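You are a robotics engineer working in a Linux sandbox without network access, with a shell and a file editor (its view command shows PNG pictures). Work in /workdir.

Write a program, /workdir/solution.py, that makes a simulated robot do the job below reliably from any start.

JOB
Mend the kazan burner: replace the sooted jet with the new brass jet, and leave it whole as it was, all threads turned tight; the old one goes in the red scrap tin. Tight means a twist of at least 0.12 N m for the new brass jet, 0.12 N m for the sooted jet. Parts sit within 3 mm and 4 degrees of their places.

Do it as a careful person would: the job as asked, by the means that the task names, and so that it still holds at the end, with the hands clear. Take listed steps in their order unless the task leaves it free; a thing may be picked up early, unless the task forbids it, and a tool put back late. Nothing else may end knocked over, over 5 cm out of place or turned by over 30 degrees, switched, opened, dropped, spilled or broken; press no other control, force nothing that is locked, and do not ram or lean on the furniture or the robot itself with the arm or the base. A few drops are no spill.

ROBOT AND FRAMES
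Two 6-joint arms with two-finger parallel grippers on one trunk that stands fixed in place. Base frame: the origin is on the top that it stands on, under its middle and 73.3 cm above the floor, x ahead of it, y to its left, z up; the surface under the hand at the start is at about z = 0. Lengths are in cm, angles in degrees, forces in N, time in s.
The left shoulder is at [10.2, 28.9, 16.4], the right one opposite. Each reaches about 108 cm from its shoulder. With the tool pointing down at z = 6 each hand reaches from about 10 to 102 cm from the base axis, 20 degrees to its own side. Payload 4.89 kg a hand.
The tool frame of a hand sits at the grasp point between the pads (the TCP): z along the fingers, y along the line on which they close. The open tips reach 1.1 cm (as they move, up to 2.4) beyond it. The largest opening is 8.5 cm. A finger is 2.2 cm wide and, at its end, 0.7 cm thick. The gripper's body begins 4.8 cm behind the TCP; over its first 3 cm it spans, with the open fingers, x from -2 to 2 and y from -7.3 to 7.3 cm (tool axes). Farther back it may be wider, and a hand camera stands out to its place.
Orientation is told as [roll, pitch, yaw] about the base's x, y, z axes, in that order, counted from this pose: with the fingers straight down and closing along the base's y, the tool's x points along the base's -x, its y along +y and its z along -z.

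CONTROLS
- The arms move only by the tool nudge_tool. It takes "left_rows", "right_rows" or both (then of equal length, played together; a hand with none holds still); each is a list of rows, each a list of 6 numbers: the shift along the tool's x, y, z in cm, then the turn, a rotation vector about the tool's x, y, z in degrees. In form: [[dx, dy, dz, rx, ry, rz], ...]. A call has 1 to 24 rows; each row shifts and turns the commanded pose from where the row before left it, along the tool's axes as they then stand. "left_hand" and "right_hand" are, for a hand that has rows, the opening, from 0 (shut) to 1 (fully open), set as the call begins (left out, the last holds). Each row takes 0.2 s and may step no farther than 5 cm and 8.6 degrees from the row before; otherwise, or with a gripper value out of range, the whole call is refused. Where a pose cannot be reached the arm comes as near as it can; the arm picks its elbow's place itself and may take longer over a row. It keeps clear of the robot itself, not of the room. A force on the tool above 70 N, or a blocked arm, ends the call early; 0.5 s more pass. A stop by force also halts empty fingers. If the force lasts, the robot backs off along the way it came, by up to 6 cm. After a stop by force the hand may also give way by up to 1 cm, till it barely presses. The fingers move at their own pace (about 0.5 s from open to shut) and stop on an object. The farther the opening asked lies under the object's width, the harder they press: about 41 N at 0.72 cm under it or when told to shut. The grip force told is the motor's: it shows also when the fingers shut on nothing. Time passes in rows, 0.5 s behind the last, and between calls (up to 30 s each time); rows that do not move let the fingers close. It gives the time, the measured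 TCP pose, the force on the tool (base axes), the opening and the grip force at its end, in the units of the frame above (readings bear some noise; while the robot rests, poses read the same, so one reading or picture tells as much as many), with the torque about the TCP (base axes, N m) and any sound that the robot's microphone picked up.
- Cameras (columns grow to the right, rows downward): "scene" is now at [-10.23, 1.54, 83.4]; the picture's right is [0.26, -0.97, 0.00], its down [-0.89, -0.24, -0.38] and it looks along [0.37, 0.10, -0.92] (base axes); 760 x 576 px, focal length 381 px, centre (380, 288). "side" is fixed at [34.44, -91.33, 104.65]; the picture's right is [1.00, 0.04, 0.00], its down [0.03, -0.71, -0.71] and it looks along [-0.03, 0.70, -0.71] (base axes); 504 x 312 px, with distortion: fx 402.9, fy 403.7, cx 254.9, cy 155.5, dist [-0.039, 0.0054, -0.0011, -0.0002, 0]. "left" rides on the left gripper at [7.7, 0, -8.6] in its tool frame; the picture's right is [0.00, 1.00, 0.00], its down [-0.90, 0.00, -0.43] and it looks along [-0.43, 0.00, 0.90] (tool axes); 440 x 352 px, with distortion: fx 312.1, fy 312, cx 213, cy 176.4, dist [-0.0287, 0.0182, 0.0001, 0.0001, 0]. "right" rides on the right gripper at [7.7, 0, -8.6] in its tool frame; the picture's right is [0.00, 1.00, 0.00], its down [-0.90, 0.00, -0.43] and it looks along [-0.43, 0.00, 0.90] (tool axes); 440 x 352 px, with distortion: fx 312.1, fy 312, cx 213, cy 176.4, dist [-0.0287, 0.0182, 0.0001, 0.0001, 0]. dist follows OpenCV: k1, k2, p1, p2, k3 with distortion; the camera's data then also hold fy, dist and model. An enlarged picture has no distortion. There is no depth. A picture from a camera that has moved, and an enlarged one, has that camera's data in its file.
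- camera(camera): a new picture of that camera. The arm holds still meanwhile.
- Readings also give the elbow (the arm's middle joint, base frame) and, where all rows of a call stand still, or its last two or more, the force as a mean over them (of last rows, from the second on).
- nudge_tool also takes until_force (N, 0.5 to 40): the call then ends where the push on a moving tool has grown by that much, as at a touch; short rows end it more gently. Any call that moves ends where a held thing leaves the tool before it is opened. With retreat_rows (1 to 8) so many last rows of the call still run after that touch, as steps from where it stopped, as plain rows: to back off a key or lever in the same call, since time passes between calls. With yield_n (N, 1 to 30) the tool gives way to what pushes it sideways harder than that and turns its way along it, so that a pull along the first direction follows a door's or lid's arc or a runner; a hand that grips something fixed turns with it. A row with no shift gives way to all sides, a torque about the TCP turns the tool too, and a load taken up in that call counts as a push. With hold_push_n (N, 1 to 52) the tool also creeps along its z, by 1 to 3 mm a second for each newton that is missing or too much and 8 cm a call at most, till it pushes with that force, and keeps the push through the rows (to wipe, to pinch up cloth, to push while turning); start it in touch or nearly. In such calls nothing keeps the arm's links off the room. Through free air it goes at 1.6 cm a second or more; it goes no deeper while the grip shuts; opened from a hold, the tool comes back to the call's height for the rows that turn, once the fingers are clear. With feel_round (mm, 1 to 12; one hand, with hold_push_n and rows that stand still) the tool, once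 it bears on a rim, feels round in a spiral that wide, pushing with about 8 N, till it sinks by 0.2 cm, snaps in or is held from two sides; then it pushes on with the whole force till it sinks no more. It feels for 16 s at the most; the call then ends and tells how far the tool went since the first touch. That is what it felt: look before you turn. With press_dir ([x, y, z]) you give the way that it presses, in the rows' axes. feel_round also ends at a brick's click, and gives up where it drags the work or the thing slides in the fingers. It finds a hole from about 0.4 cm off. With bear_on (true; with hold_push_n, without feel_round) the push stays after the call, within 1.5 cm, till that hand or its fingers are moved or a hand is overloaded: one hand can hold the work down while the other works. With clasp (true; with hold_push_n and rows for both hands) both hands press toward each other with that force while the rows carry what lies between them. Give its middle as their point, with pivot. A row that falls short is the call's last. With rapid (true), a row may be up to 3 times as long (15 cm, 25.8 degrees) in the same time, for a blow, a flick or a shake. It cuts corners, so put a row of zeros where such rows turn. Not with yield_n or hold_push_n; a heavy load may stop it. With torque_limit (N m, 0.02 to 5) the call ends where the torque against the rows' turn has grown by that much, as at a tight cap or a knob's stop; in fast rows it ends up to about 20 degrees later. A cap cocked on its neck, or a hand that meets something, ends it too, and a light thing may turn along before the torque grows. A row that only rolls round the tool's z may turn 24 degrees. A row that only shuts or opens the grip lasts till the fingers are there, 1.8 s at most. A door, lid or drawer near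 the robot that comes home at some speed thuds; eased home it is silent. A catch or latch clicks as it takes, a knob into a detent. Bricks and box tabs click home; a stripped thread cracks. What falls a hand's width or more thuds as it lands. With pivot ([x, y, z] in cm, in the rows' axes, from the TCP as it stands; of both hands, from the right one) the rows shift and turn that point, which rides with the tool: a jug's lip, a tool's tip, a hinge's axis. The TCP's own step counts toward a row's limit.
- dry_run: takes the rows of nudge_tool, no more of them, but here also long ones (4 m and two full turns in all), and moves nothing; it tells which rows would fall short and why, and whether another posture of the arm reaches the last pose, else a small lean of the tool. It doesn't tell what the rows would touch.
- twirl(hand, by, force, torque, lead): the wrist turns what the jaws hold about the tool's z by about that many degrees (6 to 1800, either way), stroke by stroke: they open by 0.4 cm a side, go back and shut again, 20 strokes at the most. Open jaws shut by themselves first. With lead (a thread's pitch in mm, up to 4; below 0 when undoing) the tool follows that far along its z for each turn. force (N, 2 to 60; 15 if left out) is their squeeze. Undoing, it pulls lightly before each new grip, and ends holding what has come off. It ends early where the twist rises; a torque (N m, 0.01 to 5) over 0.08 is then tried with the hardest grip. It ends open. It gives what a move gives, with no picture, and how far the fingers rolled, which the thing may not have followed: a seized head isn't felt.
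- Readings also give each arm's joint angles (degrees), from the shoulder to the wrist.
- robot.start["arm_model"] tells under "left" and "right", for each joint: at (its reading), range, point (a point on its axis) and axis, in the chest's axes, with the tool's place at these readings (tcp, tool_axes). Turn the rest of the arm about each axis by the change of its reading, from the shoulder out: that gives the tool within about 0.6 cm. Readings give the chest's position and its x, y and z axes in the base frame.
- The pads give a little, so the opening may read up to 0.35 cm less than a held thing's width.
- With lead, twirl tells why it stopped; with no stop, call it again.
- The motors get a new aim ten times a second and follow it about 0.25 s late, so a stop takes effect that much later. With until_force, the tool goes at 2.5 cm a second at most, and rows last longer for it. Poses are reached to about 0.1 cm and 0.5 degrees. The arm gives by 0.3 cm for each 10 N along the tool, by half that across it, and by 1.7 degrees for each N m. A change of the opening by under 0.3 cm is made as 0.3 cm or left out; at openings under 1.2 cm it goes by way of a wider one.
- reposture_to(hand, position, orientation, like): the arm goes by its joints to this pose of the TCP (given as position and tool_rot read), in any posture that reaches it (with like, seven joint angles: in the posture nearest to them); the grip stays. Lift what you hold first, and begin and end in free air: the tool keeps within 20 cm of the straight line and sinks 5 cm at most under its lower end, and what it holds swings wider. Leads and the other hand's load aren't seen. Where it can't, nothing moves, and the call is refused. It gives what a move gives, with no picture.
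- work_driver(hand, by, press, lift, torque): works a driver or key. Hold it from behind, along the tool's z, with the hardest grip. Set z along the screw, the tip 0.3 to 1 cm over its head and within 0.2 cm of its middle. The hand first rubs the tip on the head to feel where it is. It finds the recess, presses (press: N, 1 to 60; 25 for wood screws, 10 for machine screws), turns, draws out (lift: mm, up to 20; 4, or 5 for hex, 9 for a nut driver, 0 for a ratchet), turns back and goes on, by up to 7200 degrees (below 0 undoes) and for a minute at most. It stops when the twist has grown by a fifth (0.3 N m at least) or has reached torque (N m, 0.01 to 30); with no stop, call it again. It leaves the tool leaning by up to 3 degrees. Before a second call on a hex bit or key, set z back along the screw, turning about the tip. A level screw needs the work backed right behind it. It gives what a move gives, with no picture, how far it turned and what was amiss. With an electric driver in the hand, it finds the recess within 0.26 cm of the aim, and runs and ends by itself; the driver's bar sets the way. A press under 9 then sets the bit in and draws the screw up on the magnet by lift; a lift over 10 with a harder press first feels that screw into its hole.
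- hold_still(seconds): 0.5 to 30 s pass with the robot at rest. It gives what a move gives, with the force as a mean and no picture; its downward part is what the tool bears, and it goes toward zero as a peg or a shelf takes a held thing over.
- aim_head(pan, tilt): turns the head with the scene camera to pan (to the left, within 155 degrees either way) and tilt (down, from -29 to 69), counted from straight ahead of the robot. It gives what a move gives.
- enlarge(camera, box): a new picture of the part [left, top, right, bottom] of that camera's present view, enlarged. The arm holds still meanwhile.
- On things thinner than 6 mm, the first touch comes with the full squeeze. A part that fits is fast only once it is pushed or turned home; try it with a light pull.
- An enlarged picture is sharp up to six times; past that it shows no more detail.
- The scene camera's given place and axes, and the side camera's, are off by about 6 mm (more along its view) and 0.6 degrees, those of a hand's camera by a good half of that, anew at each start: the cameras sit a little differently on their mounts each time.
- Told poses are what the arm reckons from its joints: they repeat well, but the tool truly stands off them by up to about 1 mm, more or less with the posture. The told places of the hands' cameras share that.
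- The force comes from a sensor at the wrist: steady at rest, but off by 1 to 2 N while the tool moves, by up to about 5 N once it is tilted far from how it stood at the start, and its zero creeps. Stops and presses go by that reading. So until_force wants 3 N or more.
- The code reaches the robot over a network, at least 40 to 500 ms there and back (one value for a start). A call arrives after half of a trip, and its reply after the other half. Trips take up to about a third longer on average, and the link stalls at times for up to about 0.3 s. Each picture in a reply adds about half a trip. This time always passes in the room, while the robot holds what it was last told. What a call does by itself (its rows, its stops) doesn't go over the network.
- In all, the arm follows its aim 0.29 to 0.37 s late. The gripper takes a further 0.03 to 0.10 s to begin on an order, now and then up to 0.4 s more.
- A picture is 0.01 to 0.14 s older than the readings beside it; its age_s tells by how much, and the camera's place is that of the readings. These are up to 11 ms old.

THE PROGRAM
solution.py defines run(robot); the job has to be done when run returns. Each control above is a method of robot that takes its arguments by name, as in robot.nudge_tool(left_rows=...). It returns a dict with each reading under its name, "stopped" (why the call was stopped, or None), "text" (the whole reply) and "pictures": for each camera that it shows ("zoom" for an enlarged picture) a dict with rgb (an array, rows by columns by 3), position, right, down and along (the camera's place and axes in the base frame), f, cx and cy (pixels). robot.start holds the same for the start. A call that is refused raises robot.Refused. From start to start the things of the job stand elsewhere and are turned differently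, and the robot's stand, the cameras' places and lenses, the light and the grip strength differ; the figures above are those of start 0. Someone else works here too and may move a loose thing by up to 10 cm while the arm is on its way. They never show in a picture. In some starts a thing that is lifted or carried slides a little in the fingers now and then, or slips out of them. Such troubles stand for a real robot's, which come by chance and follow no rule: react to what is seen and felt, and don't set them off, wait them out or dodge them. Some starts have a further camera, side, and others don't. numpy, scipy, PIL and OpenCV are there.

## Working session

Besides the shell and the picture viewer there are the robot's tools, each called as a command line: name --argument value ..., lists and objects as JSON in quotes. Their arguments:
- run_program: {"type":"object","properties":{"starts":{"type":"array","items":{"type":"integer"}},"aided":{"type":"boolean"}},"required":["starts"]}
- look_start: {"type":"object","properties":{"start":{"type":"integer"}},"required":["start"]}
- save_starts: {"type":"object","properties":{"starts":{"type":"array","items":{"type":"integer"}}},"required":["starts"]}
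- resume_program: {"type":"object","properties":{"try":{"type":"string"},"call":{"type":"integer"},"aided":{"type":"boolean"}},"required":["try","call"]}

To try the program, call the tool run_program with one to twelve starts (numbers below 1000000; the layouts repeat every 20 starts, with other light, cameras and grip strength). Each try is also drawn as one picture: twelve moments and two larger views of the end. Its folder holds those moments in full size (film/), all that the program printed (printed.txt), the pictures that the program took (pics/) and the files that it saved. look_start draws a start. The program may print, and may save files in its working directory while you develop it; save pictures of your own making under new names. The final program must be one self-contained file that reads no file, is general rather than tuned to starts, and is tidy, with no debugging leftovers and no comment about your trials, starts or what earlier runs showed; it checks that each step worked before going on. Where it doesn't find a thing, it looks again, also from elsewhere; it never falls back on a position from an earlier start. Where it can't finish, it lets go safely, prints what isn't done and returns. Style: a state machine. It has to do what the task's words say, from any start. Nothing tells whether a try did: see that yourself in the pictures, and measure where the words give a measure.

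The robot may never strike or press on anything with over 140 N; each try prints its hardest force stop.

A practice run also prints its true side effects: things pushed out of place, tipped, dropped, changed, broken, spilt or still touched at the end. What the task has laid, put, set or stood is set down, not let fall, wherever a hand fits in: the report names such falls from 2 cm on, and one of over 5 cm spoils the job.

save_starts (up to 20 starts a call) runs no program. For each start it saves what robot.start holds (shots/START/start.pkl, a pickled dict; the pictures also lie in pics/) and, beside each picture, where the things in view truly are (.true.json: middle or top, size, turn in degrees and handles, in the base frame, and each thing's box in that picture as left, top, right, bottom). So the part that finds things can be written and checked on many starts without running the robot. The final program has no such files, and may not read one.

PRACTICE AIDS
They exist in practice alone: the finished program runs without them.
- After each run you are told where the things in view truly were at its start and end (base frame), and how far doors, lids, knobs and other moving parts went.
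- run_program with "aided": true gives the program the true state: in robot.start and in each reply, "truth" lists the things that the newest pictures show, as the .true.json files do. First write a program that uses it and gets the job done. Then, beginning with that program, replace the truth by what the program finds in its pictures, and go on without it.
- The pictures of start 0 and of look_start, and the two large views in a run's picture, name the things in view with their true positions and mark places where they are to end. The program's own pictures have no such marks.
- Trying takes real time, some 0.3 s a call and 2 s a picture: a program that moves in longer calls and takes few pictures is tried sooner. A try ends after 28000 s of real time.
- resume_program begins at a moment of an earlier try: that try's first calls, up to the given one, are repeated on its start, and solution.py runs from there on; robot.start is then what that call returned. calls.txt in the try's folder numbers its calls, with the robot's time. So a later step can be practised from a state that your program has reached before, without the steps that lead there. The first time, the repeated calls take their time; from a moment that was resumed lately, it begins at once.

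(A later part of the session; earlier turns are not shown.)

```bash
cd /workdir && cat src/s1_geom.py src/s2_models.py
```

```text
"""Mends the kazan burner: strips it, swaps the sooted jet for the brass one and builds it up again.

The left arm does the work and its hand camera does the looking. Every thing is found by fitting
its model to pictures, before it is taken and again after it is put down, and the next step is
always chosen from what was last seen. Lengths are in cm, angles in degrees, forces in N.
"""
import functools
import itertools
from collections import Counter, namedtuple

import cv2
import numpy as np
from scipy import ndimage
from scipy.spatial.transform import Rotation

# ------------------------------------------------------------------------------------ geometry

X, Y, Z = np.eye(3)
DOWN = np.diag([-1.0, 1.0, -1.0])


def length(v):
    return np.linalg.norm(v, axis=-1)


def unit(v):
    return v / np.maximum(length(v), 1e-9)[..., None]


def turn(vector):
    """Rotation matrix of a rotation vector in degrees."""
    return Rotation.from_rotvec(vector, degrees=True).as_matrix()


def turn_vector(matrix):
    return Rotation.from_matrix(matrix).as_rotvec(degrees=True)


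def lean_vector(axis):
    """The least rotation that takes the upward direction to this axis."""
    side = np.cross(Z, axis)
    angle = np.degrees(np.arctan2(length(side), axis[2]))
    return angle * (unit(side) if length(side) > 1e-6 else Y)


def bearing(v):
    return np.degrees(np.arctan2(v[1], v[0]))


def heading(angle):
    return np.array([np.cos(np.radians(angle)), np.sin(np.radians(angle)), 0.0])


def wrapped(angle, period=360.0):
    return (angle + period / 2) % period - period / 2


def step_up(value, edge, softness):
    """A soft step from 0 to 1 at the edge."""
    return 0.5 + 0.5 * np.tanh((value - edge) / softness)


class Pose:
    def __init__(self, p=(0, 0, 0), R=np.eye(3)):
        self.p, self.R = np.array(p, float), np.array(R, float)

    def __matmul__(self, other):
        return Pose(self.world(other.p), self.R @ other.R)

    def __add__(self, shift):
        return Pose(self.p + shift, self.R)

    def inverse(self):
        return Pose(-self.p @ self.R, self.R.T)

    def world(self, points):
        return points @ self.R.T + self.p

    def local(self, points):
        return (points - self.p) @ self.R

    def turned(self, vector, about):
        return Pose(about + turn(vector) @ (self.p - about), turn(vector) @ self.R)

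    @property
    def axis(self):
        return self.R[:, 2]

    @property
    def tilt(self):
        return np.degrees(np.arccos(np.clip(self.R[2, 2], -1, 1)))

    @property
    def yaw(self):
        return bearing((turn(-lean_vector(self.axis)) @ self.R)[:, 0])


def along(start, end, spacing):
    """Evenly spread points between two points, the ends left out."""
    count = max(1, int(np.ceil(length(end - start) / spacing)))
    return start + np.outer((np.arange(count) + 0.5) / count, end - start)


def box(r0, r1, z0, z1):
    return [(r0, z0), (r1, z0), (r1, z1), (r0, z1)]


class Outline:
    """A counter-clockwise polygon in (r, z), with its signed distance kept as a raster."""
    STEP, MARGIN = 0.05, 3.0

    def __init__(self, corners):
        self.corners = np.array(corners, float)
        self.sides = list(zip(self.corners, np.roll(self.corners, -1, 0)))
        self.normals = np.array([unit(np.array([b[1] - a[1], a[0] - b[0]])) for a, b in self.sides])
        self.low = self.corners.min(0) - self.MARGIN
        columns, rows = ((self.corners.max(0) + self.MARGIN - self.low) / self.STEP).astype(int)
        inside = np.zeros((rows, columns), np.uint8)
        cv2.fillPoly(inside, [np.int32((self.corners - self.low) / self.STEP * 16)], 1, shift=4)
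        to_in, to_out = (cv2.distanceTransform(m, cv2.DIST_L2, 5) for m in (1 - inside, inside))
        self.raster = (to_in - to_out + inside) * self.STEP

    def distance(self, r, z):
        u, v = (r - self.low[0]) / self.STEP, (z - self.low[1]) / self.STEP
        i, j = np.clip(u, 0, self.raster.shape[1] - 1), np.clip(v, 0, self.raster.shape[0] - 1)
        near = self.raster[(j + 0.5).astype(int), (i + 0.5).astype(int)]
        return near + np.hypot(u - i, v - j) * self.STEP

    def rim(self, spacing):
        return np.vstack([self.corners] + [along(a, b, spacing) for a, b in self.sides])


class Turned:
    """An outline swept round the z axis. Corners at r = -1 close it across the axis."""
    FACETS = 48

    def __init__(self, corners, spacing=0.5):
        self.outline, self.spacing = Outline(corners), spacing

    def distance(self, p):
        return self.outline.distance(np.hypot(p[..., 0], p[..., 1]), p[..., 2])

    def skin(self):
        return np.array([r * heading(a) + z * Z for r, z in self.outline.rim(self.spacing) if r > 0
                         for a in np.linspace(0, 360, int(6.3 * r / self.spacing) + 2)[1:]])

    def edges(self):
        """Rows of point, tangent, the normals of the two faces that meet there, and sharpness."""
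        outline, half = self.outline, 180 / self.FACETS
        for angle in np.arange(self.FACETS) * 2 * half:
            def spun(v, offset=0.0):
                return v[0] * heading(angle + offset) + v[1] * Z
            for k, (a, b) in enumerate(outline.sides):
                before, normal = outline.normals[k - 1], outline.normals[k]
                if a[0] > 0:
                    yield (spun(a), heading(angle + 90), spun(before), spun(normal),
                           before @ normal < 0.8)
                if normal[0] > 0.3:
                    for point in along(a, b, 0.25):
                        yield spun(point), unit(spun(b - a)), spun(normal, -half), spun(normal, half), False


class Slabs:
    """An outline given a thickness, standing upright at each of some bearings."""

    def __init__(self, corners, thickness, bearings=(0,), spacing=0.5):
        self.outline, self.half, self.spacing = Outline(corners), thickness / 2, spacing
        self.frames = [turn(angle * Z) for angle in bearings]

    def distance(self, p):
        nearest = np.inf
        for frame in self.frames:
            q = p @ frame
            a, b = self.outline.distance(q[..., 0], q[..., 2]), np.abs(q[..., 1]) - self.half
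            nearest = np.minimum(nearest, np.where((a > 0) & (b > 0), np.hypot(a, b), np.maximum(a, b)))
        return nearest

    def skin(self):
        low, high = self.outline.corners.min(0), self.outline.corners.max(0)
        face = np.mgrid[low[0]:high[0]:self.spacing, low[1]:high[1]:self.spacing].reshape(2, -1).T
        face = face[self.outline.distance(*face.T) < -self.spacing / 3]
        across = np.linspace(-self.half, self.half, int(2 * self.half / self.spacing) + 2)
        points = [(r, y, z) for r, z in self.outline.rim(self.spacing) for y in across]
        points += [(r, y, z) for r, z in face for y in (-self.half, self.half)]
        return np.vstack([np.array(points) @ frame.T for frame in self.frames])

    def edges(self):
        for frame, sign in itertools.product(self.frames, (-1, 1)):
            plane, face = frame[:, [0, 2]], sign * frame[:, 1]
            for (a, b), normal in zip(self.outline.sides, self.outline.normals):
                for point in along(a, b, 0.6):
                    yield plane @ point + self.half * face, unit(plane @ (b - a)), face, plane @ normal, True


class Shape:
    """A solid made of pieces: its distance field, points on its skin, and its edges."""

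    def __init__(self, *pieces):
        self.pieces = pieces
        skins = [piece.skin() for piece in pieces]
        self.skin = np.vstack(skins)
        self.grain = np.repeat([piece.spacing for piece in pieces], [len(s) for s in skins])
        self.middle = (self.skin.min(0) + self.skin.max(0)) / 2 * Z
        self.radius = length(self.skin - self.middle).max()

    def distance(self, p):
        return np.min([piece.distance(p) for piece in self.pieces], axis=0)

    def edges(self):
        rows = [row for piece in self.pieces for row in piece.edges()]
        return [np.array(column) for column in zip(*rows)]

    def core(self):
        """Points spread through the inside."""
        points = np.random.default_rng(0).uniform(self.skin.min(0), self.skin.max(0), (6000, 3))
        return points[self.distance(points) < -0.12][:120]


class Body(namedtuple('Body', 'shape pose')):
    """A shape at a pose."""

    @property
    def middle(self):
        return self.pose.world(self.shape.middle)

    @property
    def skin(self):
        return self.pose.world(self.shape.skin)

    def distance(self, points):
        """Exact near the body, and a lower bound far from it."""
        distance = length(points - self.middle) - self.shape.radius
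        near = distance < 4
        if near.any():
            distance[near] = self.shape.distance(self.pose.local(points[near]))
        return distance


def nearest(bodies, points):
    """Distance of each point from the nearest of the bodies."""
    return np.min([np.full(points.shape[:-1], np.inf)] + [b.distance(points) for b in bodies], axis=0)


# -------------------------------------------------------------------------------------- models

def tip_reach(opening):
    """How far the fingertips stand beyond the TCP."""
    return np.interp(opening, [0, 1.3, 3.5, 4.5, 6, 8.5], [2.42, 2.45, 2.31, 2.19, 1.9, 1.09])


@functools.lru_cache(maxsize=None)
def hand_shape(opening):
    """The gripper with its camera and the wrist behind it, in the tool frame."""
    y, tip, both = opening / 2, tip_reach(opening), (90, 270)
    knee = -6.2 - 0.3 * opening
    finger = [(y, tip - 4.2), (y + 1.35, tip - 4.2), (y + 1.35, tip - 0.7), (y + 0.7, tip - 0.55),
              (y + 0.7, tip), (y, tip)]
    links = [(0.5, -9), (6.4, knee - 0.9), (6.9, knee + 0.6), (y + 3, tip - 4.4), (y + 1.3, tip - 4.1),
             (y, tip - 4.1), (0.5, -4.8)]
    return Shape(Slabs(finger, 2.2, both, 0.45), Slabs(links, 3.8, both, 0.9),
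                 Slabs(box(0, 4.2, -10, -4.8), 4.0, both, 1.6),
                 Slabs([(3, -12.8), (8.6, -11.4), (9.9, -9.9), (8.3, -8.1), (6.5, -9)], 2.8, spacing=1.0),
                 Slabs(box(-5.3, -3, -12.3, -8.1), 3.6, spacing=1.2),
                 Turned([(-1, -30), (4.6, -30), (4.6, -17), (3.9, -16), (3.9, -9.8), (-1, -9.8)], 2.5))


class Grip(namedtuple('Grip', 'tool opening width lean')):
    """The tool's pose in a thing's frame, the opening to come with and the width to end at."""


def grips(radius, height, depth, width, slack, leans=(0,), pitch=15):
    """Grips that close along a radius, at a point which the fingertips pass by the depth."""
    found = []
    for angle, lean, flip in itertools.product(range(0, 360, pitch), leans, (0, 180)):
        axes = turn((angle - 90) * Z) @ turn(lean * Y) @ DOWN @ turn(flip * Z)
        point = radius * heading(angle) + height * Z + (depth - tip_reach(width)) * axes[:, 2]
        if radius or angle < 180 or lean % 180:
            found.append(Grip(Pose(point, axes), round(width + slack, 1), width, abs(lean)))
    return found


class Model:
    """What is known of a kind of thing. Its frame is at the middle of its foot, z along its axis.

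    seat is the height of its foot on the burner, rests are the tilts at which it lies on a table,
    symmetry is the turn about its axis that leaves it as it was (0 for any), and a reversible
    thing is the same either way up.
    """

    def __init__(self, name, shape, colour, seat=None, holds=(), rests=(0, 180), symmetry=0, reversible=False):
        self.name, self.shape, self.colour, self.seat = name, shape, colour, seat
        self.grips, self.rests, self.symmetry, self.reversible = holds, rests, symmetry, reversible

    def resting(self, place, axes):
        """The pose with these axes that lies on the table with its middle over the place."""
        middle = axes @ self.shape.middle
        return Pose((place[0] - middle[0], place[1] - middle[1], -(self.shape.skin @ axes[2]).min()), axes)

    def overturned(self, pose):
        across = unit(np.cross(pose.axis, Z)) if 20 < pose.tilt < 160 else pose.R[:, 0]
        return pose.turned(180 * across, pose.world(self.shape.middle))


BASE = Shape(
    Slabs(box(-8.3, 8.3, 0, 0.6), 16.6, spacing=0.8),
    Slabs([(7.75, 0.6), (9.85, 0.6), (9.85, 13.1), (9.65, 13.1), (9.2, 11.8), (7.75, 11.8)], 0.8,
          (45, 135, 225, 315)),
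    Turned([(-1, 0.6), (3.3, 0.6), (3.3, 1.3), (3, 1.5), (3, 3), (1.85, 3), (1.85, 4.3), (1.55, 4.6),
            (0.4, 4.6), (0.4, 5.5), (-1, 5.5)]),
    Slabs(box(3, 9.6, 1, 2.6), 1.6),
    Slabs(box(9.6, 11.2, 0.7, 2.9), 2.2))
PIPE_NUT = np.array([10.3, 0, 2.4])

RING = Model(
    'support ring',
    Shape(Turned(box(7.85, 9.15, 0, 1)),
          Slabs([(7.85, 1), (9.05, 1), (9.05, 3.4), (3.6, 2.3), (3.6, 1.9)], 0.5, (0, 90, 180, 270))),
    'dark', 11.8, grips(6.35, 2.1, 1.25, 5.45, 1.4, (0, -15, 15), 90), symmetry=90)
CAP = Model(
    'flame cap',
    Shape(Turned([(1.8, 0), (3.9, 0), (4.15, 0.2), (4.15, 0.65), (5.3, 0.65), (5.3, 1), (5.1, 1.15),
                  (1.8, 1.3)])),
    'dark', 11.1, grips(3.37, 0.8, 0.62, 3.88, 1.2))
FLAME_RING = Model(
    'flame ring',
    Shape(Turned([(4.4, 0), (4.85, 0), (5, 0.15), (5, 1.65), (4.85, 1.8), (4.4, 1.8), (4.2, 1.6),
                  (4.2, 0.2)])),
    'brass', 10.0, grips(4.53, 1.5, 0.52, 0.9, 1.5), rests=(0,), reversible=True)
HEAD = Model(
    'burner head',
    Shape(Turned([(1.9, 0), (2.7, 0), (2.7, 6.2), (5.6, 6.2), (5.6, 7.8), (5.3, 7.8), (5.1, 7), (1.9, 7)])),
    'grey', 3.0,
    grips(3.58, 7, 1.7, 3.88, 1.4) + grips(0, 2.2, 1.3, 5.4, 1.8, (115, 125, 140, 180)),
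    rests=(0, 65.5, 180))
JET = Shape(Turned([(0.5, 0), (1.19, 0), (1.19, 1.85), (0.7, 2.1), (0.4, 3), (-1, 3), (-1, 1.2), (0.5, 1.2)], 0.3))
JET_GRIPS = (grips(0, 1.1, 0.7, 2.35, 1.4) + grips(0, 1.2, 0.3, 2.35, 1.6, (45,))
             + grips(0, 1.0, 0.75, 2.35, 1.6, (90,)) + grips(0, 1.0, 0.55, 2.35, 1.6, (70, 110)))
NEW_JET = Model('new brass jet', JET, 'brass', 4.6, JET_GRIPS, rests=(0, 90))
OLD_JET = Model('sooted jet', JET, 'grey', 4.6, JET_GRIPS, rests=(0, 90))
TIN = Model(
    'scrap tin',
    Shape(Slabs([(-5.5, 0), (5.5, 0), (5.5, 2.5), (5.1, 2.5), (5.1, 0.4), (-5.1, 0.4), (-5.1, 2.5), (-5.5, 2.5)], 9),
          Slabs(box(4.1, 4.5, 0, 2.5), 11, (90, 270))),
    'red', rests=(0,), symmetry=180)
TIN_FLOOR = 0.4
STACK = [HEAD, FLAME_RING, CAP, RING]
```

```bash
cd /workdir && cat src/s3_vision.py src/s4_arm.py
```

```text
# -------------------------------------------------------------------------------------- vision

def log_colour(rgb):
    """Redness, blueness and brightness, in which light and colour cast only add a constant."""
    r, g, b = cv2.split(np.log(cv2.GaussianBlur(np.float32(rgb), (0, 0), 1.1) + 6))
    return np.dstack([r - g, b - g, (r + g + b) / 3])


def commonest_colour(colours, start=None):
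    """The peak of the colours' spread, or the peak nearest to a given colour."""
    colours = colours[::3, ::3].reshape(-1, 3)
    if start is None:
        counts, red, blue = np.histogram2d(*colours[:, :2].T, 60, [(-0.6, 0.6)] * 2)
        i, j = np.unravel_index(ndimage.gaussian_filter(counts, 1).argmax(), counts.shape)
        start = np.array([red[i], blue[j], 0])
    near = length(colours[:, :2] - start[:2]) < 0.05
    return np.median(colours[near], 0) if near.mean() > 0.08 else start


def camera_pose(picture):
    axes = np.column_stack([picture[key] for key in ('right', 'down', 'along')])
    return Pose(picture['position'], Rotation.from_matrix(axes).as_matrix())


class Eye:
    """What is learnt about the hand camera: how it truly sits on its mount, and the table's colour."""
    DOUBT = np.array([0.4] * 3 + [np.radians(0.4)] * 3)

    def __init__(self):
        self.error, self.table = np.zeros(6), None

    @property
    def offset(self):
        return Pose(self.error[:3], turn(np.degrees(self.error[3:])))


class View:
    """An undistorted picture, with the camera's place and the hand that may be in it."""

    def __init__(self, picture, eye, hand):
        self.told, self.eye, self.hand = camera_pose(picture), eye, hand
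        self.focus, self.centre = picture['f'], np.array([picture['cx'], picture['cy']])
        self.size = np.array(picture['rgb'].shape[1::-1])
        self.tone = cv2.GaussianBlur(np.sqrt(np.float32(picture['rgb']) + 4), (0, 0), 1.0)
        colours = log_colour(picture['rgb'])
        table = commonest_colour(colours, eye.table)
        if eye.table is None:
            eye.table = table
        red, blue, light = cv2.split(np.float32(colours - table))
        plain = np.maximum(step_up(-red, 0.06, 0.02), step_up(blue, 0.13, 0.03)) * step_up(-red, -0.2, 0.05)
        green = step_up(-red - blue / 2, 0.24, 0.05)
        self.share = {
            'table': step_up(-np.hypot(red / 0.06, blue / 0.13), -1, 0.25) * step_up(light, -1.1, 0.2),
            'brass': step_up(-blue, 0.19, 0.05) * step_up(-red, -0.35, 0.05),
            'red': step_up(red + blue, 0.3, 0.08),
            'grey': plain * (1 - green) * step_up(light - blue, -1.3, 0.25),
            'dark': np.maximum(plain * step_up(blue - light, 0.5, 0.2), step_up(-light, 1.2, 0.15)) * (1 - green)}

    @property
    def camera(self):
        return self.told @ self.eye.offset

    def project(self, points):
        """Pixels of points, and the pixels that a centimetre spans at each."""
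        local = self.camera.local(points)
        scale = self.focus / np.maximum(local[..., 2], 1)
        return local[..., :2] * scale[..., None] + self.centre, scale

    def rays(self, pixels):
        flat = (pixels - self.centre) / self.focus
        return np.column_stack([flat, np.ones(len(flat))]) @ self.camera.R.T

    def holds(self, pixels, margin=0):
        return ((pixels >= margin) & (pixels <= self.size - 1 - margin)).all(-1)

    def read(self, image, points):
        """The image's values where the points show, and 0 for points outside the picture."""
        pixels = self.project(points)[0]
        u, v = np.moveaxis(np.clip(pixels + 0.5, 0, self.size - 1).astype(int), -1, 0)
        return image[v, u] * self.holds(pixels)

    def uncovered(self, bodies, margin):
        """1 at the pixels that show neither these bodies nor the hand."""
        mask = np.ones(self.size[::-1], np.uint8)
        for body in [self.hand, *bodies]:
            ahead = self.camera.local(body.skin)[:, 2] > 4
            pixels, scale = self.project(body.skin[ahead])
            for pixel, size in zip(pixels, scale * (0.5 * body.shape.grain[ahead] + margin)):
                cv2.circle(mask, (int(pixel[0]), int(pixel[1])), int(size + 1), 0, -1)
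        return mask

    def visible_edges(self, body, others):
        """The body's edges in sight: points, tangents, outward directions, and which are its contour."""
        points, tangents, first, second, sharp = body.shape.edges
        sight = unit(body.pose.local(self.camera.p) - points)
        a, b = (first * sight).sum(1) > 0, (second * sight).sum(1) > 0
        keep = np.flatnonzero((a != b) | (a & sharp))
        keep = keep[self.holds(self.project(body.pose.world(points[keep]))[0], 6)]
        outward = unit(first[keep] + second[keep])
        rays = (points[keep] + 0.06 * outward)[:, None] + sight[keep, None] * np.arange(0.2, 11, 0.3)[:, None]
        clear = body.shape.distance(rays).min(1) > 0
        keep, outward = keep[clear], outward[clear]
        start, way = body.pose.world(points[keep, None]), sight[keep, None] @ body.pose.R.T
        clear = nearest(others, start + way * np.arange(0.4, 14, 0.4)[:, None]).min(1) > 0.02
        last = np.minimum(np.arange(4, 15, 0.5), length(start - self.camera.p))[..., None]
        clear &= self.hand.distance(self.camera.p - way * last).min(1) > 0.15
        keep, outward = keep[clear], outward[clear]
        return points[keep], tangents[keep], outward, (a != b)[keep]

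    def match(self, edges, pose, colour, reach):
        """Seeks each edge across itself. Gives the points, the planes they were seen in, and how clearly."""
        points, tangents, outward, contour = edges
        points = pose.world(points)
        pixels, scale = self.project(points)
        run = unit(self.project(points + 0.01 * tangents @ pose.R.T)[0] - pixels)
        across = run[:, ::-1] * [1, -1]
        across *= np.where(((self.project(points + 0.01 * outward @ pose.R.T)[0] - pixels) * across).sum(1) < 0,
                           -1, 1)[:, None]
        spread, side = max(reach * scale.mean(), 1.2), int(np.clip(0.14 * scale.mean(), 2, 5))
        taps = np.arange(-int(2.5 * spread) - side - 1, int(2.5 * spread) + side + 2)
        lines = np.float32(pixels[:, None] + taps[:, None] * across[:, None])
        tone, share = (cv2.remap(image, lines, None, cv2.INTER_LINEAR, borderMode=cv2.BORDER_REPLICATE)
                       for image in (self.tone, self.share[colour]))
        contrast = length(np.gradient(tone, axis=1))[:, side:-side]
        inside, outside, taps = share[:, :-2 * side], share[:, 2 * side:], taps[side:-side]
        fitting = inside * np.where(contour[:, None], 1 - 0.6 * outside, 0.4 * outside)
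        peak = (contrast >= np.roll(contrast, 1, 1)) & (contrast >= np.roll(contrast, -1, 1))
        clarity = peak * fitting * np.tanh(contrast / 0.3)
        best = (clarity * np.sqrt(contrast) * np.exp(-0.5 * (taps / spread) ** 2))[:, 1:-1].argmax(1) + 1
        rows = np.arange(len(best))
        before, top, after = (contrast[rows, best + k] for k in (-1, 0, 1))
        offset = taps[best] + np.clip(0.5 * (after - before) / np.maximum(2 * top - before - after, 1e-6), -1, 1)
        seen = pixels + offset[:, None] * across
        return points, unit(np.cross(self.rays(seen), self.rays(seen + run))), clarity[rows, best], scale


Sighting = namedtuple('Sighting', 'pose agreement support')


def fit(model, pose, views, others, reach=0.6, level=False, calibrate=False):
    """Draws a model's edges onto those in the pictures.

    With level, its height and tilt stay as they are. With calibrate, the camera's mount is solved too.
    agreement is the share of its contour that was found; support counts its inner edges as well.
    """
    eye, edges = views[0].eye, None
    agreement = support = 0.0
    for count, scope in enumerate(np.geomspace(reach, 0.06, 9)):
        body = Body(model.shape, pose)
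        if count in (0, 3, 6):
            edges = [view.visible_edges(body, others) for view in views]
        rows, misses, weights, found, contour = [], [], [], [], []
        for view, visible in zip(views, edges):
            if len(visible[0]) < 8:
                continue
            points, planes, clarity, scale = view.match(visible, pose, model.colour, scope)
            camera = view.camera
            miss = (planes * (points - camera.p)).sum(1)
            rows.append(np.hstack([planes, np.cross(points - body.middle, planes), -planes @ camera.R,
                                   -np.cross(points - camera.p, planes) @ camera.R]))
            misses.append(miss)
            blur = 0.04 + 0.5 / scale
            weights.append(clarity / (1 + (miss / np.maximum(scope, blur)) ** 2) / blur ** 2)
            found.append(np.minimum(1, 3 * clarity) * np.exp(-0.5 * (miss / (1.5 * blur)) ** 2))
            contour.append(visible[3])
        if not rows:
            return Sighting(pose, 0.0, 0.0)
        rows, misses, weights, found, contour = map(np.concatenate, (rows, misses, weights, found, contour))
        agreement, support = found[contour].sum() / max(contour.sum(), 20), found.mean()
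        stiffness = np.diag([1.0] * 3 + [30.0] * 3 + list(30 / eye.DOUBT ** 2 if calibrate else [1e12] * 6))
        if level:
            stiffness[[2, 3, 4], [2, 3, 4]] = 1e12
        if not model.symmetry:
            stiffness[3:6, 3:6] += 1e9 * np.outer(pose.axis, pose.axis)
        pull = np.concatenate([np.zeros(6), eye.error * calibrate])
        change = -np.linalg.solve(rows.T @ (rows * weights[:, None]) + stiffness,
                                  rows.T @ (weights * misses) + stiffness @ pull)
        pose = pose.turned(np.degrees(change[3:6]), body.middle) + change[:3]
        if calibrate:
            eye.error = eye.error + change[6:]
    return Sighting(pose, agreement, support)


class FloorPlan:
    """Where the table is bare of anything but the known things, as a signed distance."""
    LOW, HIGH = np.array([-10, -70]), np.array([100, 100])
    CLUTTER_HEIGHT = 28

    def __init__(self, views, bodies):
        cells = np.moveaxis(np.mgrid[self.LOW[0]:self.HIGH[0], self.LOW[1]:self.HIGH[1], 0:1], 0, -1)[:, :, 0]
        bare, seen, framed = np.zeros((3,) + cells.shape[:2], bool)
        for view in views:
            open_view = view.uncovered(bodies, 0.8)
            bare |= view.read(view.share['table'] * open_view, cells) > 0.5
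            seen |= view.read(open_view, cells) > 0
            framed |= view.read(view.uncovered([], 0.5), cells) > 0
        free = bare | (framed & ~seen)
        free = ndimage.binary_closing(ndimage.binary_opening(free, np.ones((2, 2))), np.ones((6, 6)))
        labels, _ = ndimage.label(free)
        free = ndimage.binary_fill_holes(labels == np.bincount(labels[free]).argmax())
        self.raster = ndimage.distance_transform_edt(free) - ndimage.distance_transform_edt(~free)
        self.far_corner = cells[free].max(0)[:2]

    def distance(self, points):
        cells = np.clip(points[..., :2] - self.LOW + 0.5, 0, self.HIGH - self.LOW - 1).astype(int)
        return self.raster[cells[..., 0], cells[..., 1]]

    def room(self, points):
        """Distance from what else stands on the table, and from the walls that may rise behind it."""
        height = points[..., 2]
        clutter = np.maximum(self.distance(points) + np.clip(0.2 * height, 0, 3), height - self.CLUTTER_HEIGHT)
        return np.minimum(clutter, (self.far_corner - points[..., :2]).min(-1))


class Cloud:
    """How strongly the pictures say that a colour fills each small cube of the space over the table."""
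    STEP = 0.5

    def __init__(self, colour, views, bodies, plan, low, high):
        self.low = np.array([*low, -1.0])
        cubes = np.moveaxis(np.mgrid[low[0]:high[0]:self.STEP, low[1]:high[1]:self.STEP, -1:19:self.STEP], 0, -1)
        total, count = 0.0, 0.0
        for view in views:
            usable = view.uncovered(bodies, 0.15)
            if plan is not None:
                rays = view.rays(np.mgrid[:view.size[1], :view.size[0]][::-1].reshape(2, -1).T)
                ground = view.camera.p - rays * (view.camera.p[2] / np.minimum(rays[:, 2:], -0.01))
                usable = usable * (plan.distance(ground).reshape(usable.shape) > 0)
            vote = np.where(usable, 2 * view.share[colour] - 1, -view.share['table'])
            total, count = total + view.read(vote, cubes), count + view.read(usable, cubes)
        self.value = total / np.maximum(count, max(1.5, 0.6 * len(views)))
        likely = self.value > 0
        self.value[likely] -= 2 * (nearest(bodies, cubes[likely]) < -0.1)
        self.value[:, :, :2] = -1
        self.seeds = cubes[self.value > max(0.2, 0.6 * self.value.max())]

    def score(self, shape, places, axes):
        points = places[:, None] + np.einsum('nij,kj->nki', axes, shape.core)
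        cubes = np.clip((points - self.low) / self.STEP + 0.5, 0, np.array(self.value.shape) - 1).astype(int)
        return self.value[cubes[..., 0], cubes[..., 1], cubes[..., 2]].mean(1)

    def poses(self, model, attitudes=None, height=None, wanted=3):
        """The best few poses of a model: in any attitude, or in given ones at a given foot height."""
        if not len(self.seeds):
            return []
        shape, random, count = model.shape, np.random.default_rng(1), 15000
        if attitudes is None:
            axes = turn(random.normal(0, 50, (count, 3)) * [1, 1, 3])
            freedom = np.ones(3), np.ones(3)
        else:
            axes = turn(random.uniform(0, 360, (count, 1)) * Z) @ turn(attitudes * Y)
            freedom = X + Y, Z
        inner = np.einsum('nij,nj->ni', axes, shape.core[random.integers(len(shape.core), size=count)])
        places = self.seeds[random.integers(len(self.seeds), size=count)] - inner
        if attitudes is not None:
            places[:, 2] = height
        best = np.argsort(-self.score(shape, places, axes))[:60]
        places, axes = places[best], axes[best]
        for size in np.geomspace(1.2, 0.15, 10):
            jitter = random.normal(0, size, (len(best), 30, 2, 3)) * freedom
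            jitter[:, 0] = 0
            new_axes = turn(jitter[:, :, 1].reshape(-1, 3) * 45 / shape.radius) @ np.repeat(axes, 30, 0)
            new_places = ((places + axes @ shape.middle)[:, None] + jitter[:, :, 0]).reshape(-1, 3)
            new_places -= new_axes @ shape.middle
            scores = self.score(shape, new_places, new_axes).reshape(-1, 30)
            best = scores.argmax(1) + 30 * np.arange(len(scores))
            places, axes, scores = new_places[best], new_axes[best], scores.max(1)
        chosen = []
        for k in np.argsort(-scores):
            pose = Pose(places[k], axes[k])
            if scores[k] > 0.15 and all(length(pose.p - c.p) > 1.5 or pose.axis @ c.axis < 0.93 for c in chosen):
                chosen.append(pose)
        return chosen[:wanted]


# ----------------------------------------------------------------------------------------- arm

TOUCHED, TWISTED, LOST, BLOCKED, SHORT = 'touched', 'twisted', 'lost', 'blocked', 'short'
Posture = namedtuple('Posture', 'pan twist links')


class Arm:
    """One arm: its readings, its reach, and its motions through absolute poses."""
    UPPER_ARM, FOREARM, WRIST, HAND = 42.5, 39.2, 10.0, 24.2
    LINK_RADIUS, NEAREST, TWIST_LIMIT = 5.5, 27.0, 168.0
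    ROWS, ROW_TURN = 24, 8.0

    def __init__(self, robot, side):
        self.robot, self.side, self.reading = robot, side, robot.start
        model = robot.start['arm_model'][side]
        chest = Pose(robot.start['chest position'], np.array(robot.start['chest axes']).T)
        joints = chest.world(np.array(model['point']))
        self.root = joints[0]
        self.offset = (joints[6] - joints[0]) @ chest.R @ model['axis'][1]

    def read(self, name):
        return np.array(self.reading[f'{self.side}_{name}'], float)

    @property
    def tool(self):
        return Pose(self.read('position'),
                    Rotation.from_euler('xyz', self.read('tool_rot'), degrees=True).as_matrix() @ DOWN)

    @property
    def opening(self):
        return float(self.read('grip_width'))

    def posture(self, tool):
        """Shoulder pan, wrist twist and points along the outer links, or None out of reach."""
        wrist = tool.p - self.HAND * tool.axis
        away = length((wrist - self.root)[:2])
        pan = bearing(wrist - self.root) - np.degrees(np.arcsin(np.clip(self.offset / away, -1, 1)))
        ahead, aside = heading(pan), heading(pan + 90)
        link = unit(np.cross(tool.axis, aside))
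        knuckle = wrist - self.WRIST * link
        forward, upward = (knuckle - self.root) @ ahead, (knuckle - self.root) @ Z
        span = np.hypot(forward, upward)
        if (min(away, length((tool.p - self.root)[:2])) < self.NEAREST - 8 * (tool.p[2] > 25)
                or abs(tool.axis @ aside) > 0.95 or not 16 < span < self.UPPER_ARM + self.FOREARM - 1):
            return None
        rise = np.arctan2(upward, forward) + np.arccos(
            (self.UPPER_ARM ** 2 + span ** 2 - self.FOREARM ** 2) / (2 * self.UPPER_ARM * span))
        elbow = self.root + self.UPPER_ARM * (np.cos(rise) * ahead + np.sin(rise) * Z)
        twist = np.degrees(np.arctan2(np.cross(link, tool.R[:, 0]) @ tool.axis, -link @ tool.R[:, 0]))
        joint = knuckle - self.offset * aside
        return Posture(pan, twist, np.vstack([wrist, knuckle, (knuckle + joint) / 2, joint, along(joint, elbow, 8)]))

    def attitude(self, tool):
        """The tool's lean and its spin, counted so that the wrist never winds past its stop."""
        lean = lean_vector(-tool.axis)
        spin = bearing((turn(-lean) @ tool.R @ DOWN)[:, 0])
        posture = self.posture(tool)
        middle = posture.pan + posture.twist if posture else bearing(tool.p - self.root)
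        return np.append(lean[:2], middle + wrapped(spin - middle))

    def blend(self, start, end, step, swing):
        """Poses from start to end, at most a step and a swing apart."""
        first, last = self.attitude(start), self.attitude(end)
        angle = np.hypot(length(last[:2] - first[:2]), last[2] - first[2])
        count = max(1, int(np.ceil(max(length(end.p - start.p) / step, angle / swing))))
        poses = []
        for share in np.linspace(0, 1, count + 1):
            x, y, spin = first + share * (last - first)
            poses.append(Pose(start.p + share * (end.p - start.p), turn([x, y, 0]) @ turn(spin * Z) @ DOWN))
        return poses

    def rows(self, poses, step, swing):
        """Rows from the present pose through the poses. None among them is a pause."""
        rows, here = [], self.tool
        for pose in poses:
            if pose is None:
                rows.append([0.0] * 6)
                continue
            shift, vector = pose.p - here.p, turn_vector(here.R.T @ pose.R)
            count = max(1, int(np.ceil(max(length(shift) / step, length(vector) / swing) - 1e-6)))
            for k in range(count):
                axes = here.R @ turn(vector * k / count)
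                rows.append([*map(float, shift @ axes / count), *map(float, vector / count)])
            here = pose
        return rows

    def play(self, rows, opening=None, **options):
        """Plays rows and tells why they stopped, or None."""
        if opening is not None:
            options[f'{self.side}_hand'] = min(1.0, opening / 8.5)
        for first in range(0, len(rows), self.ROWS):
            self.reading = self.robot.nudge_tool(**{f'{self.side}_rows': rows[first:first + self.ROWS]}, **options)
            reason = self.reading['stopped']
            if reason:
                kinds = (('left the tool', LOST), ('torque', TWISTED), ('as much as was asked', TOUCHED))
                return next((kind for words, kind in kinds if words in reason), BLOCKED)
        return None

    def follow(self, poses, step, opening=None, **options):
        """Moves through the poses and tells why it did not get to the last, or None."""
        stop = self.play(self.rows(poses, step, self.ROW_TURN), opening, **options)
        end = [pose for pose in poses if pose is not None][-1]
        missed = length(self.tool.p - end.p) > 1.0 or length(turn_vector(self.tool.R.T @ end.R)) > 4
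        return stop or (SHORT if missed else None)

    def settle(self, pose):
        """Takes out what is left of the error after a longer move."""
        return self.follow([pose, None], 1.0)

    def set_fingers(self, opening):
        self.play([[0.0] * 6] * 2, opening)
        return self.opening

    def reaches(self, poses):
        """Asks the robot whether it can pass through these poses."""
        stops = [self.tool, *poses]
        path = [pose for a, b in zip(stops, stops[1:]) for pose in self.blend(a, b, 40, 70)[1:]]
        rows = self.rows(path, 100, 180)[:self.ROWS]
        return 'fall short' not in self.robot.dry_run(**{f'{self.side}_rows': rows})['text']

    def twirl(self, **options):
        self.reading = self.robot.twirl(hand=self.side, **options)
        return self.reading['stopped'] or ''


class HandCamera:
    """The camera on an arm's gripper."""

    def __init__(self, arm):
        picture = arm.robot.start['pictures'][arm.side]
        self.arm, self.eye = arm, Eye()
        self.focus, self.centre = picture['f'], np.array([picture['cx'], picture['cy']])
        self.size = np.array(picture['rgb'].shape[1::-1])
        self.mount = arm.tool.inverse() @ camera_pose(picture)

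    def aimed(self, point, distance, yaw, back, aside):
        """The tool pose that looks at a point from above, slanted back and aside by these angles."""
        axes = turn(yaw * Z) @ turn(-back * Y) @ turn(aside * X) @ np.column_stack([Y, X, -Z])
        return Pose(point - distance * axes[:, 2], axes) @ self.mount.inverse()

    def shoot(self, point=None, radius=None):
        """A view of all that the camera sees, or enlarged round a point."""
        low, high = np.zeros(2), self.size
        if point is not None:
            local = (self.arm.tool @ self.mount).local(point)
            middle = self.centre + self.focus * local[:2] / local[2]
            half = max(self.focus * radius / local[2], 30) * self.size / self.size[1]
            low, high = np.clip(middle - half, 0, self.size - 60), np.clip(middle + half, 60, self.size)
        reply = self.arm.robot.enlarge(camera=self.arm.side, box=[int(v) for v in (*low, *high)])
        hand = Body(hand_shape(round(self.arm.opening, 1)), self.arm.tool)
        return View(reply['pictures']['zoom'], self.eye, hand)
```

```bash
cd /workdir && cat src/s5_plan.py
```

```text
# ------------------------------------------------------------------------------------ planning

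class World:
    """Where everything was last seen or put."""

    def __init__(self):
        self.base, self.plan, self.poses = None, None, {}

    def body(self, model):
        return Body(model.shape, self.poses[model])

    def bodies(self, *without):
        loose = [self.body(model) for model in self.poses if model not in without]
        return loose + ([Body(BASE, self.base)] if self.base else [])

    def room(self, points, *without):
        """Distance of each point from the table and from all on it."""
        room = np.minimum(points[..., 2], nearest(self.bodies(*without), points))
        return np.minimum(room, self.plan.room(points)) if self.plan else room

    def seat(self, model):
        return self.base + model.seat * Z

    def seated(self, model, shift=0.2, drop=0.3, angle=2.5):
        pose = self.poses[model]
        off = pose.world(model.shape.middle) - self.seat(model).world(model.shape.middle)
        twist = wrapped(pose.yaw - self.base.yaw, model.symmetry) if model.symmetry else 0
        return length(off[:2]) < shift and abs(off[2]) < drop and max(pose.tilt, abs(twist)) < angle

    def on_stud(self, jet):
        return jet in self.poses and self.seated(jet, 0.35, 0.75, 12)

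    def standing(self, model):
        """Whether it stands upright on the table, out of the burner's way."""
        pose = self.poses[model]
        clear = Body(BASE, self.base).distance(self.body(model).skin).min() > 1.5
        return pose.tilt < 5 and abs(pose.p[2]) < 0.35 and clear

    def in_tin(self, model):
        x, y, z = np.abs(self.poses[TIN].local(self.body(model).middle))
        return x < 4.6 and y < 3.6 and z < 2.6

    def lying_on(self, model):
        """The other loose things that are in the way of lifting this one, the highest first."""
        rising = self.body(model).skin[::3, None] + np.arange(0.8, 14, 0.6)[:, None] * Z
        found = [other for other in self.poses if other not in (model, TIN)
                 and (self.body(other).distance(rising) < -0.12).sum() > 5]
        return sorted(found, key=lambda other: -self.body(other).skin[:, 2].max())

    def beside(self, model, gap):
        skin = self.body(model).skin
        return [other for other in self.poses if other is not model and self.body(other).distance(skin).min() < gap]


Transfer = namedtuple('Transfer', 'grip pick place target')


class Planner:
    """Chooses grips, places and routes that keep the hand, the wrist and the load clear."""
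    STANDOFF = 3.5
    MOST_TILT = 72

    def __init__(self, arm, world):
        self.arm, self.world = arm, world
        self.failed = Counter()

    def gaps(self, tool, opening, *without):
        """Clearances of the points of hand and wrist at a pose, or None where the arm cannot go."""
        posture = self.arm.posture(tool)
        if posture is None or abs(posture.twist) > self.arm.TWIST_LIMIT:
            return None
        shape = hand_shape(opening)
        return np.concatenate([self.world.room(tool.world(shape.skin), *without) - 0.25 * (shape.grain - 0.45),
                               self.world.room(posture.links, *without) - self.arm.LINK_RADIUS])

    def access(self, model, tool, opening):
        """The cost of coming down to a pose and away again, infinite where something is in the way."""
        back = tool + -self.STANDOFF * tool.axis
        cost = 0.0
        for pose in (tool, tool + -1.5 * tool.axis, back, back + 4 * Z, back + 9 * Z):
            gaps = self.gaps(pose, opening, model)
            if gaps is None or gaps.min() < 0.03:
                return np.inf
            cost += 25 * np.exp(-gaps / 1.2).mean()
        return cost

    def strain(self, tool):
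        """The cost of a posture, before looking at what is round it."""
        tilt = 180 - tool.tilt
        posture = self.arm.posture(tool) if tilt < self.MOST_TILT else None
        if posture is None or abs(posture.twist) > self.arm.TWIST_LIMIT:
            return np.inf
        return 0.04 * tilt + (posture.twist / 110) ** 2

    def picks(self, model, pose, leans=None):
        """The grips that can be taken, as (cost, grip), the best first."""
        found = []
        for index, grip in enumerate(model.grips):
            tool = pose @ grip.tool
            cost = self.strain(tool) if leans is None or grip.lean in leans else np.inf
            if np.isfinite(cost):
                cost += self.access(model, tool, grip.opening) + 2 * self.failed[model, index]
                found.append((cost, index, grip))
        return [(cost, grip) for cost, _, grip in sorted(found) if np.isfinite(cost)]

    def transfer(self, model, pose, targets, leans=None, accept=None):
        """The cheapest way to take a thing from a pose to a target. targets(grip) gives (cost, pose)."""
        options = []
        for cost, grip in self.picks(model, pose, leans)[:10]:
            pick = pose @ grip.tool
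            start = self.arm.attitude(pick)
            for extra, target in targets(grip):
                place = target @ grip.tool
                extra += self.strain(place)
                if np.isfinite(extra):
                    extra += 0.02 * length(self.arm.attitude(place) - start)
                    options.append((cost + extra, len(options), Transfer(grip, pick, place, target)))
        checked, least = [], np.inf
        for cost, index, way in sorted(options)[:400]:
            if cost + 1 > least and len(checked) >= 8:
                break
            cost += self.access(model, way.place, way.grip.opening)
            if np.isfinite(cost) and (accept is None or accept(way)):
                checked.append((cost, index, way))
                least = min(least, cost)
        return [way for _, _, way in sorted(checked)]

    def spots(self, model, near, gap=3.0, taken=(), count=14):
        """Free places on the table for a thing, as (cost, place). taken are (place, radius) to keep free."""
        world, radius = self.world, model.shape.radius
        places = np.mgrid[0:90:2.0, -50:90:2.0, 0:1].reshape(3, -1).T
        room = np.minimum(world.plan.distance(places), length(places - world.base.p) - 12)
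        discs = [(world.body(m).middle * [1, 1, 0], m.shape.radius) for m in world.poses if m is not model]
        for place, size in [*discs, *taken]:
            room = np.minimum(room, length(places - place) - size)
        reach = length((places - self.arm.root)[:, :2])
        cost = (0.12 * length((places - near)[:, :2]) + 6 * np.exp((radius + gap - room) / 2.5)
                + 0.4 * np.maximum(0, np.maximum(34 - reach, reach - 65)))
        cost[(room < radius + gap) | (reach < self.arm.NEAREST + 3)] = np.inf
        found = []
        for k in np.argsort(cost)[:np.isfinite(cost).sum()]:
            if len(found) < count and all(length(places[k] - place) > 5 for _, place in found):
                found.append((cost[k], places[k]))
        return found

    def parking(self, model):
        """Places for a thing that leave the nearer ones, and the ways there, to the parts still under it."""
        taken, base = [], self.world.base.p
        for part in STACK[:STACK.index(model)] if model in STACK else []:
            if part in self.world.poses and not self.world.standing(part):
                for _, place in self.spots(part, base, taken=taken, count=1):
                    taken += [(point, part.shape.radius) for point in (place, (place + base) / 2)]
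        near = self.world.poses[model].p
        return self.spots(model, near, taken=taken) or self.spots(model, near, gap=1.0)

    @staticmethod
    def resting_on(model, spots, tilt, pose, lift=0.0):
        """Targets for a grip: the thing at rest with this tilt, at the spots, facing any way."""
        def targets(grip):
            square = 90 - bearing(grip.tool.R[:, 1])
            spins = (square, square + 180) if tilt % 180 else (0,)
            for yaw, spin in itertools.product(pose.yaw + np.arange(0, 360, 30), spins):
                axes = turn(yaw * Z) @ turn(tilt * Y) @ turn(spin * Z)
                if (axes @ grip.tool.axis)[2] < -0.25:
                    rest = model.resting(np.zeros(2), axes) + lift * Z
                    yield from ((cost, rest + place * [1, 1, 0]) for cost, place in spots)
        return targets

    def to_table(self, model):
        """Ways to stand a thing upright on the table, or else to lay it where that can be done next."""
        pose, spots = self.world.poses[model], self.parking(model)
        ways = self.transfer(model, pose, self.resting_on(model, spots, 0, pose))
        lying = [tilt for tilt in model.rests if tilt % 180]
        if ways or not lying:
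            return ways

        @functools.lru_cache(maxsize=None)
        def can_be_raised(x, y, facing):
            laid = model.resting((x, y), turn(facing * Z) @ turn(lying[0] * Y))
            return bool(self.transfer(model, laid, self.resting_on(model, [(0, np.array([x, y, 0]))], 0, laid)))

        def useful(way):
            middle = way.target.world(model.shape.middle)
            return can_be_raised(round(middle[0]), round(middle[1]), round(bearing(way.target.axis)))

        spots = self.spots(model, pose.p, gap=6.0) or spots
        return self.transfer(model, pose, self.resting_on(model, spots, lying[0], pose), accept=useful)

    def to_tin(self, model):
        pose = self.world.poses[model]
        tilt = min(model.rests, key=lambda rest: abs(rest - pose.tilt))
        return self.transfer(model, pose, self.resting_on(model, [(0, self.world.poses[TIN].p)], tilt, pose, TIN_FLOOR))

    def to_seat(self, model):
        """Ways to the thing's seat on the burner, preferring the turn that it had there."""
        seat = self.world.seat(model)
        weight = 0.04 * (model in STACK)
        turns = [wrapped(angle) for angle in range(0, 360, model.symmetry or 5)]
        targets = [(weight * abs(angle), seat.turned(angle * Z, seat.p)) for angle in turns]
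        return self.transfer(model, self.world.poses[model], lambda grip: targets, leans=(0,))

    def lowest(self, tool, points, floor, margin, without):
        """The least height, not under the floor, to which the tool can come down with this margin."""
        height = max(floor, 45.0)
        while height > floor:
            pose = tool + (height - tool.p[2]) * Z
            spare = self.world.room(pose.world(points), *without).min() - margin
            if spare < 0.1:
                break
            height = max(floor, height - min(spare, 4.0))
        return height

    def route(self, end, opening, load=None, margin=3.0, step=3.5):
        """Poses that go over everything to a place above the end; with a load, as low as they safely can.

        load is the thing held and its pose in the tool frame.
        """
        start = self.arm.tool
        poses = self.arm.blend(start, end, step, self.arm.ROW_TURN * 0.95)
        points, without = hand_shape(opening).skin, ()
        floors = np.array([pose.p[2] for pose in poses])
        if load:
            points, without = np.vstack([points, load[1].world(load[0].shape.skin)]), (load[0],)
            floors[1:-1] = floors.min()
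        safe = np.array([self.lowest(pose, points, floor, margin, without) for pose, floor in zip(poses, floors)])
        heights = np.minimum(np.maximum.accumulate(safe), np.maximum.accumulate(safe[::-1])[::-1])
        heights = ndimage.maximum_filter1d(heights, 3)
        path = [pose + (height - pose.p[2]) * Z for pose, height in zip(poses, heights)]
        pause = [None] * int(heights[0] > start.p[2] + 0.5)
        return path[:1] + pause + path[1:] + [None, end + (safe[-1] - end.p[2]) * Z]
```

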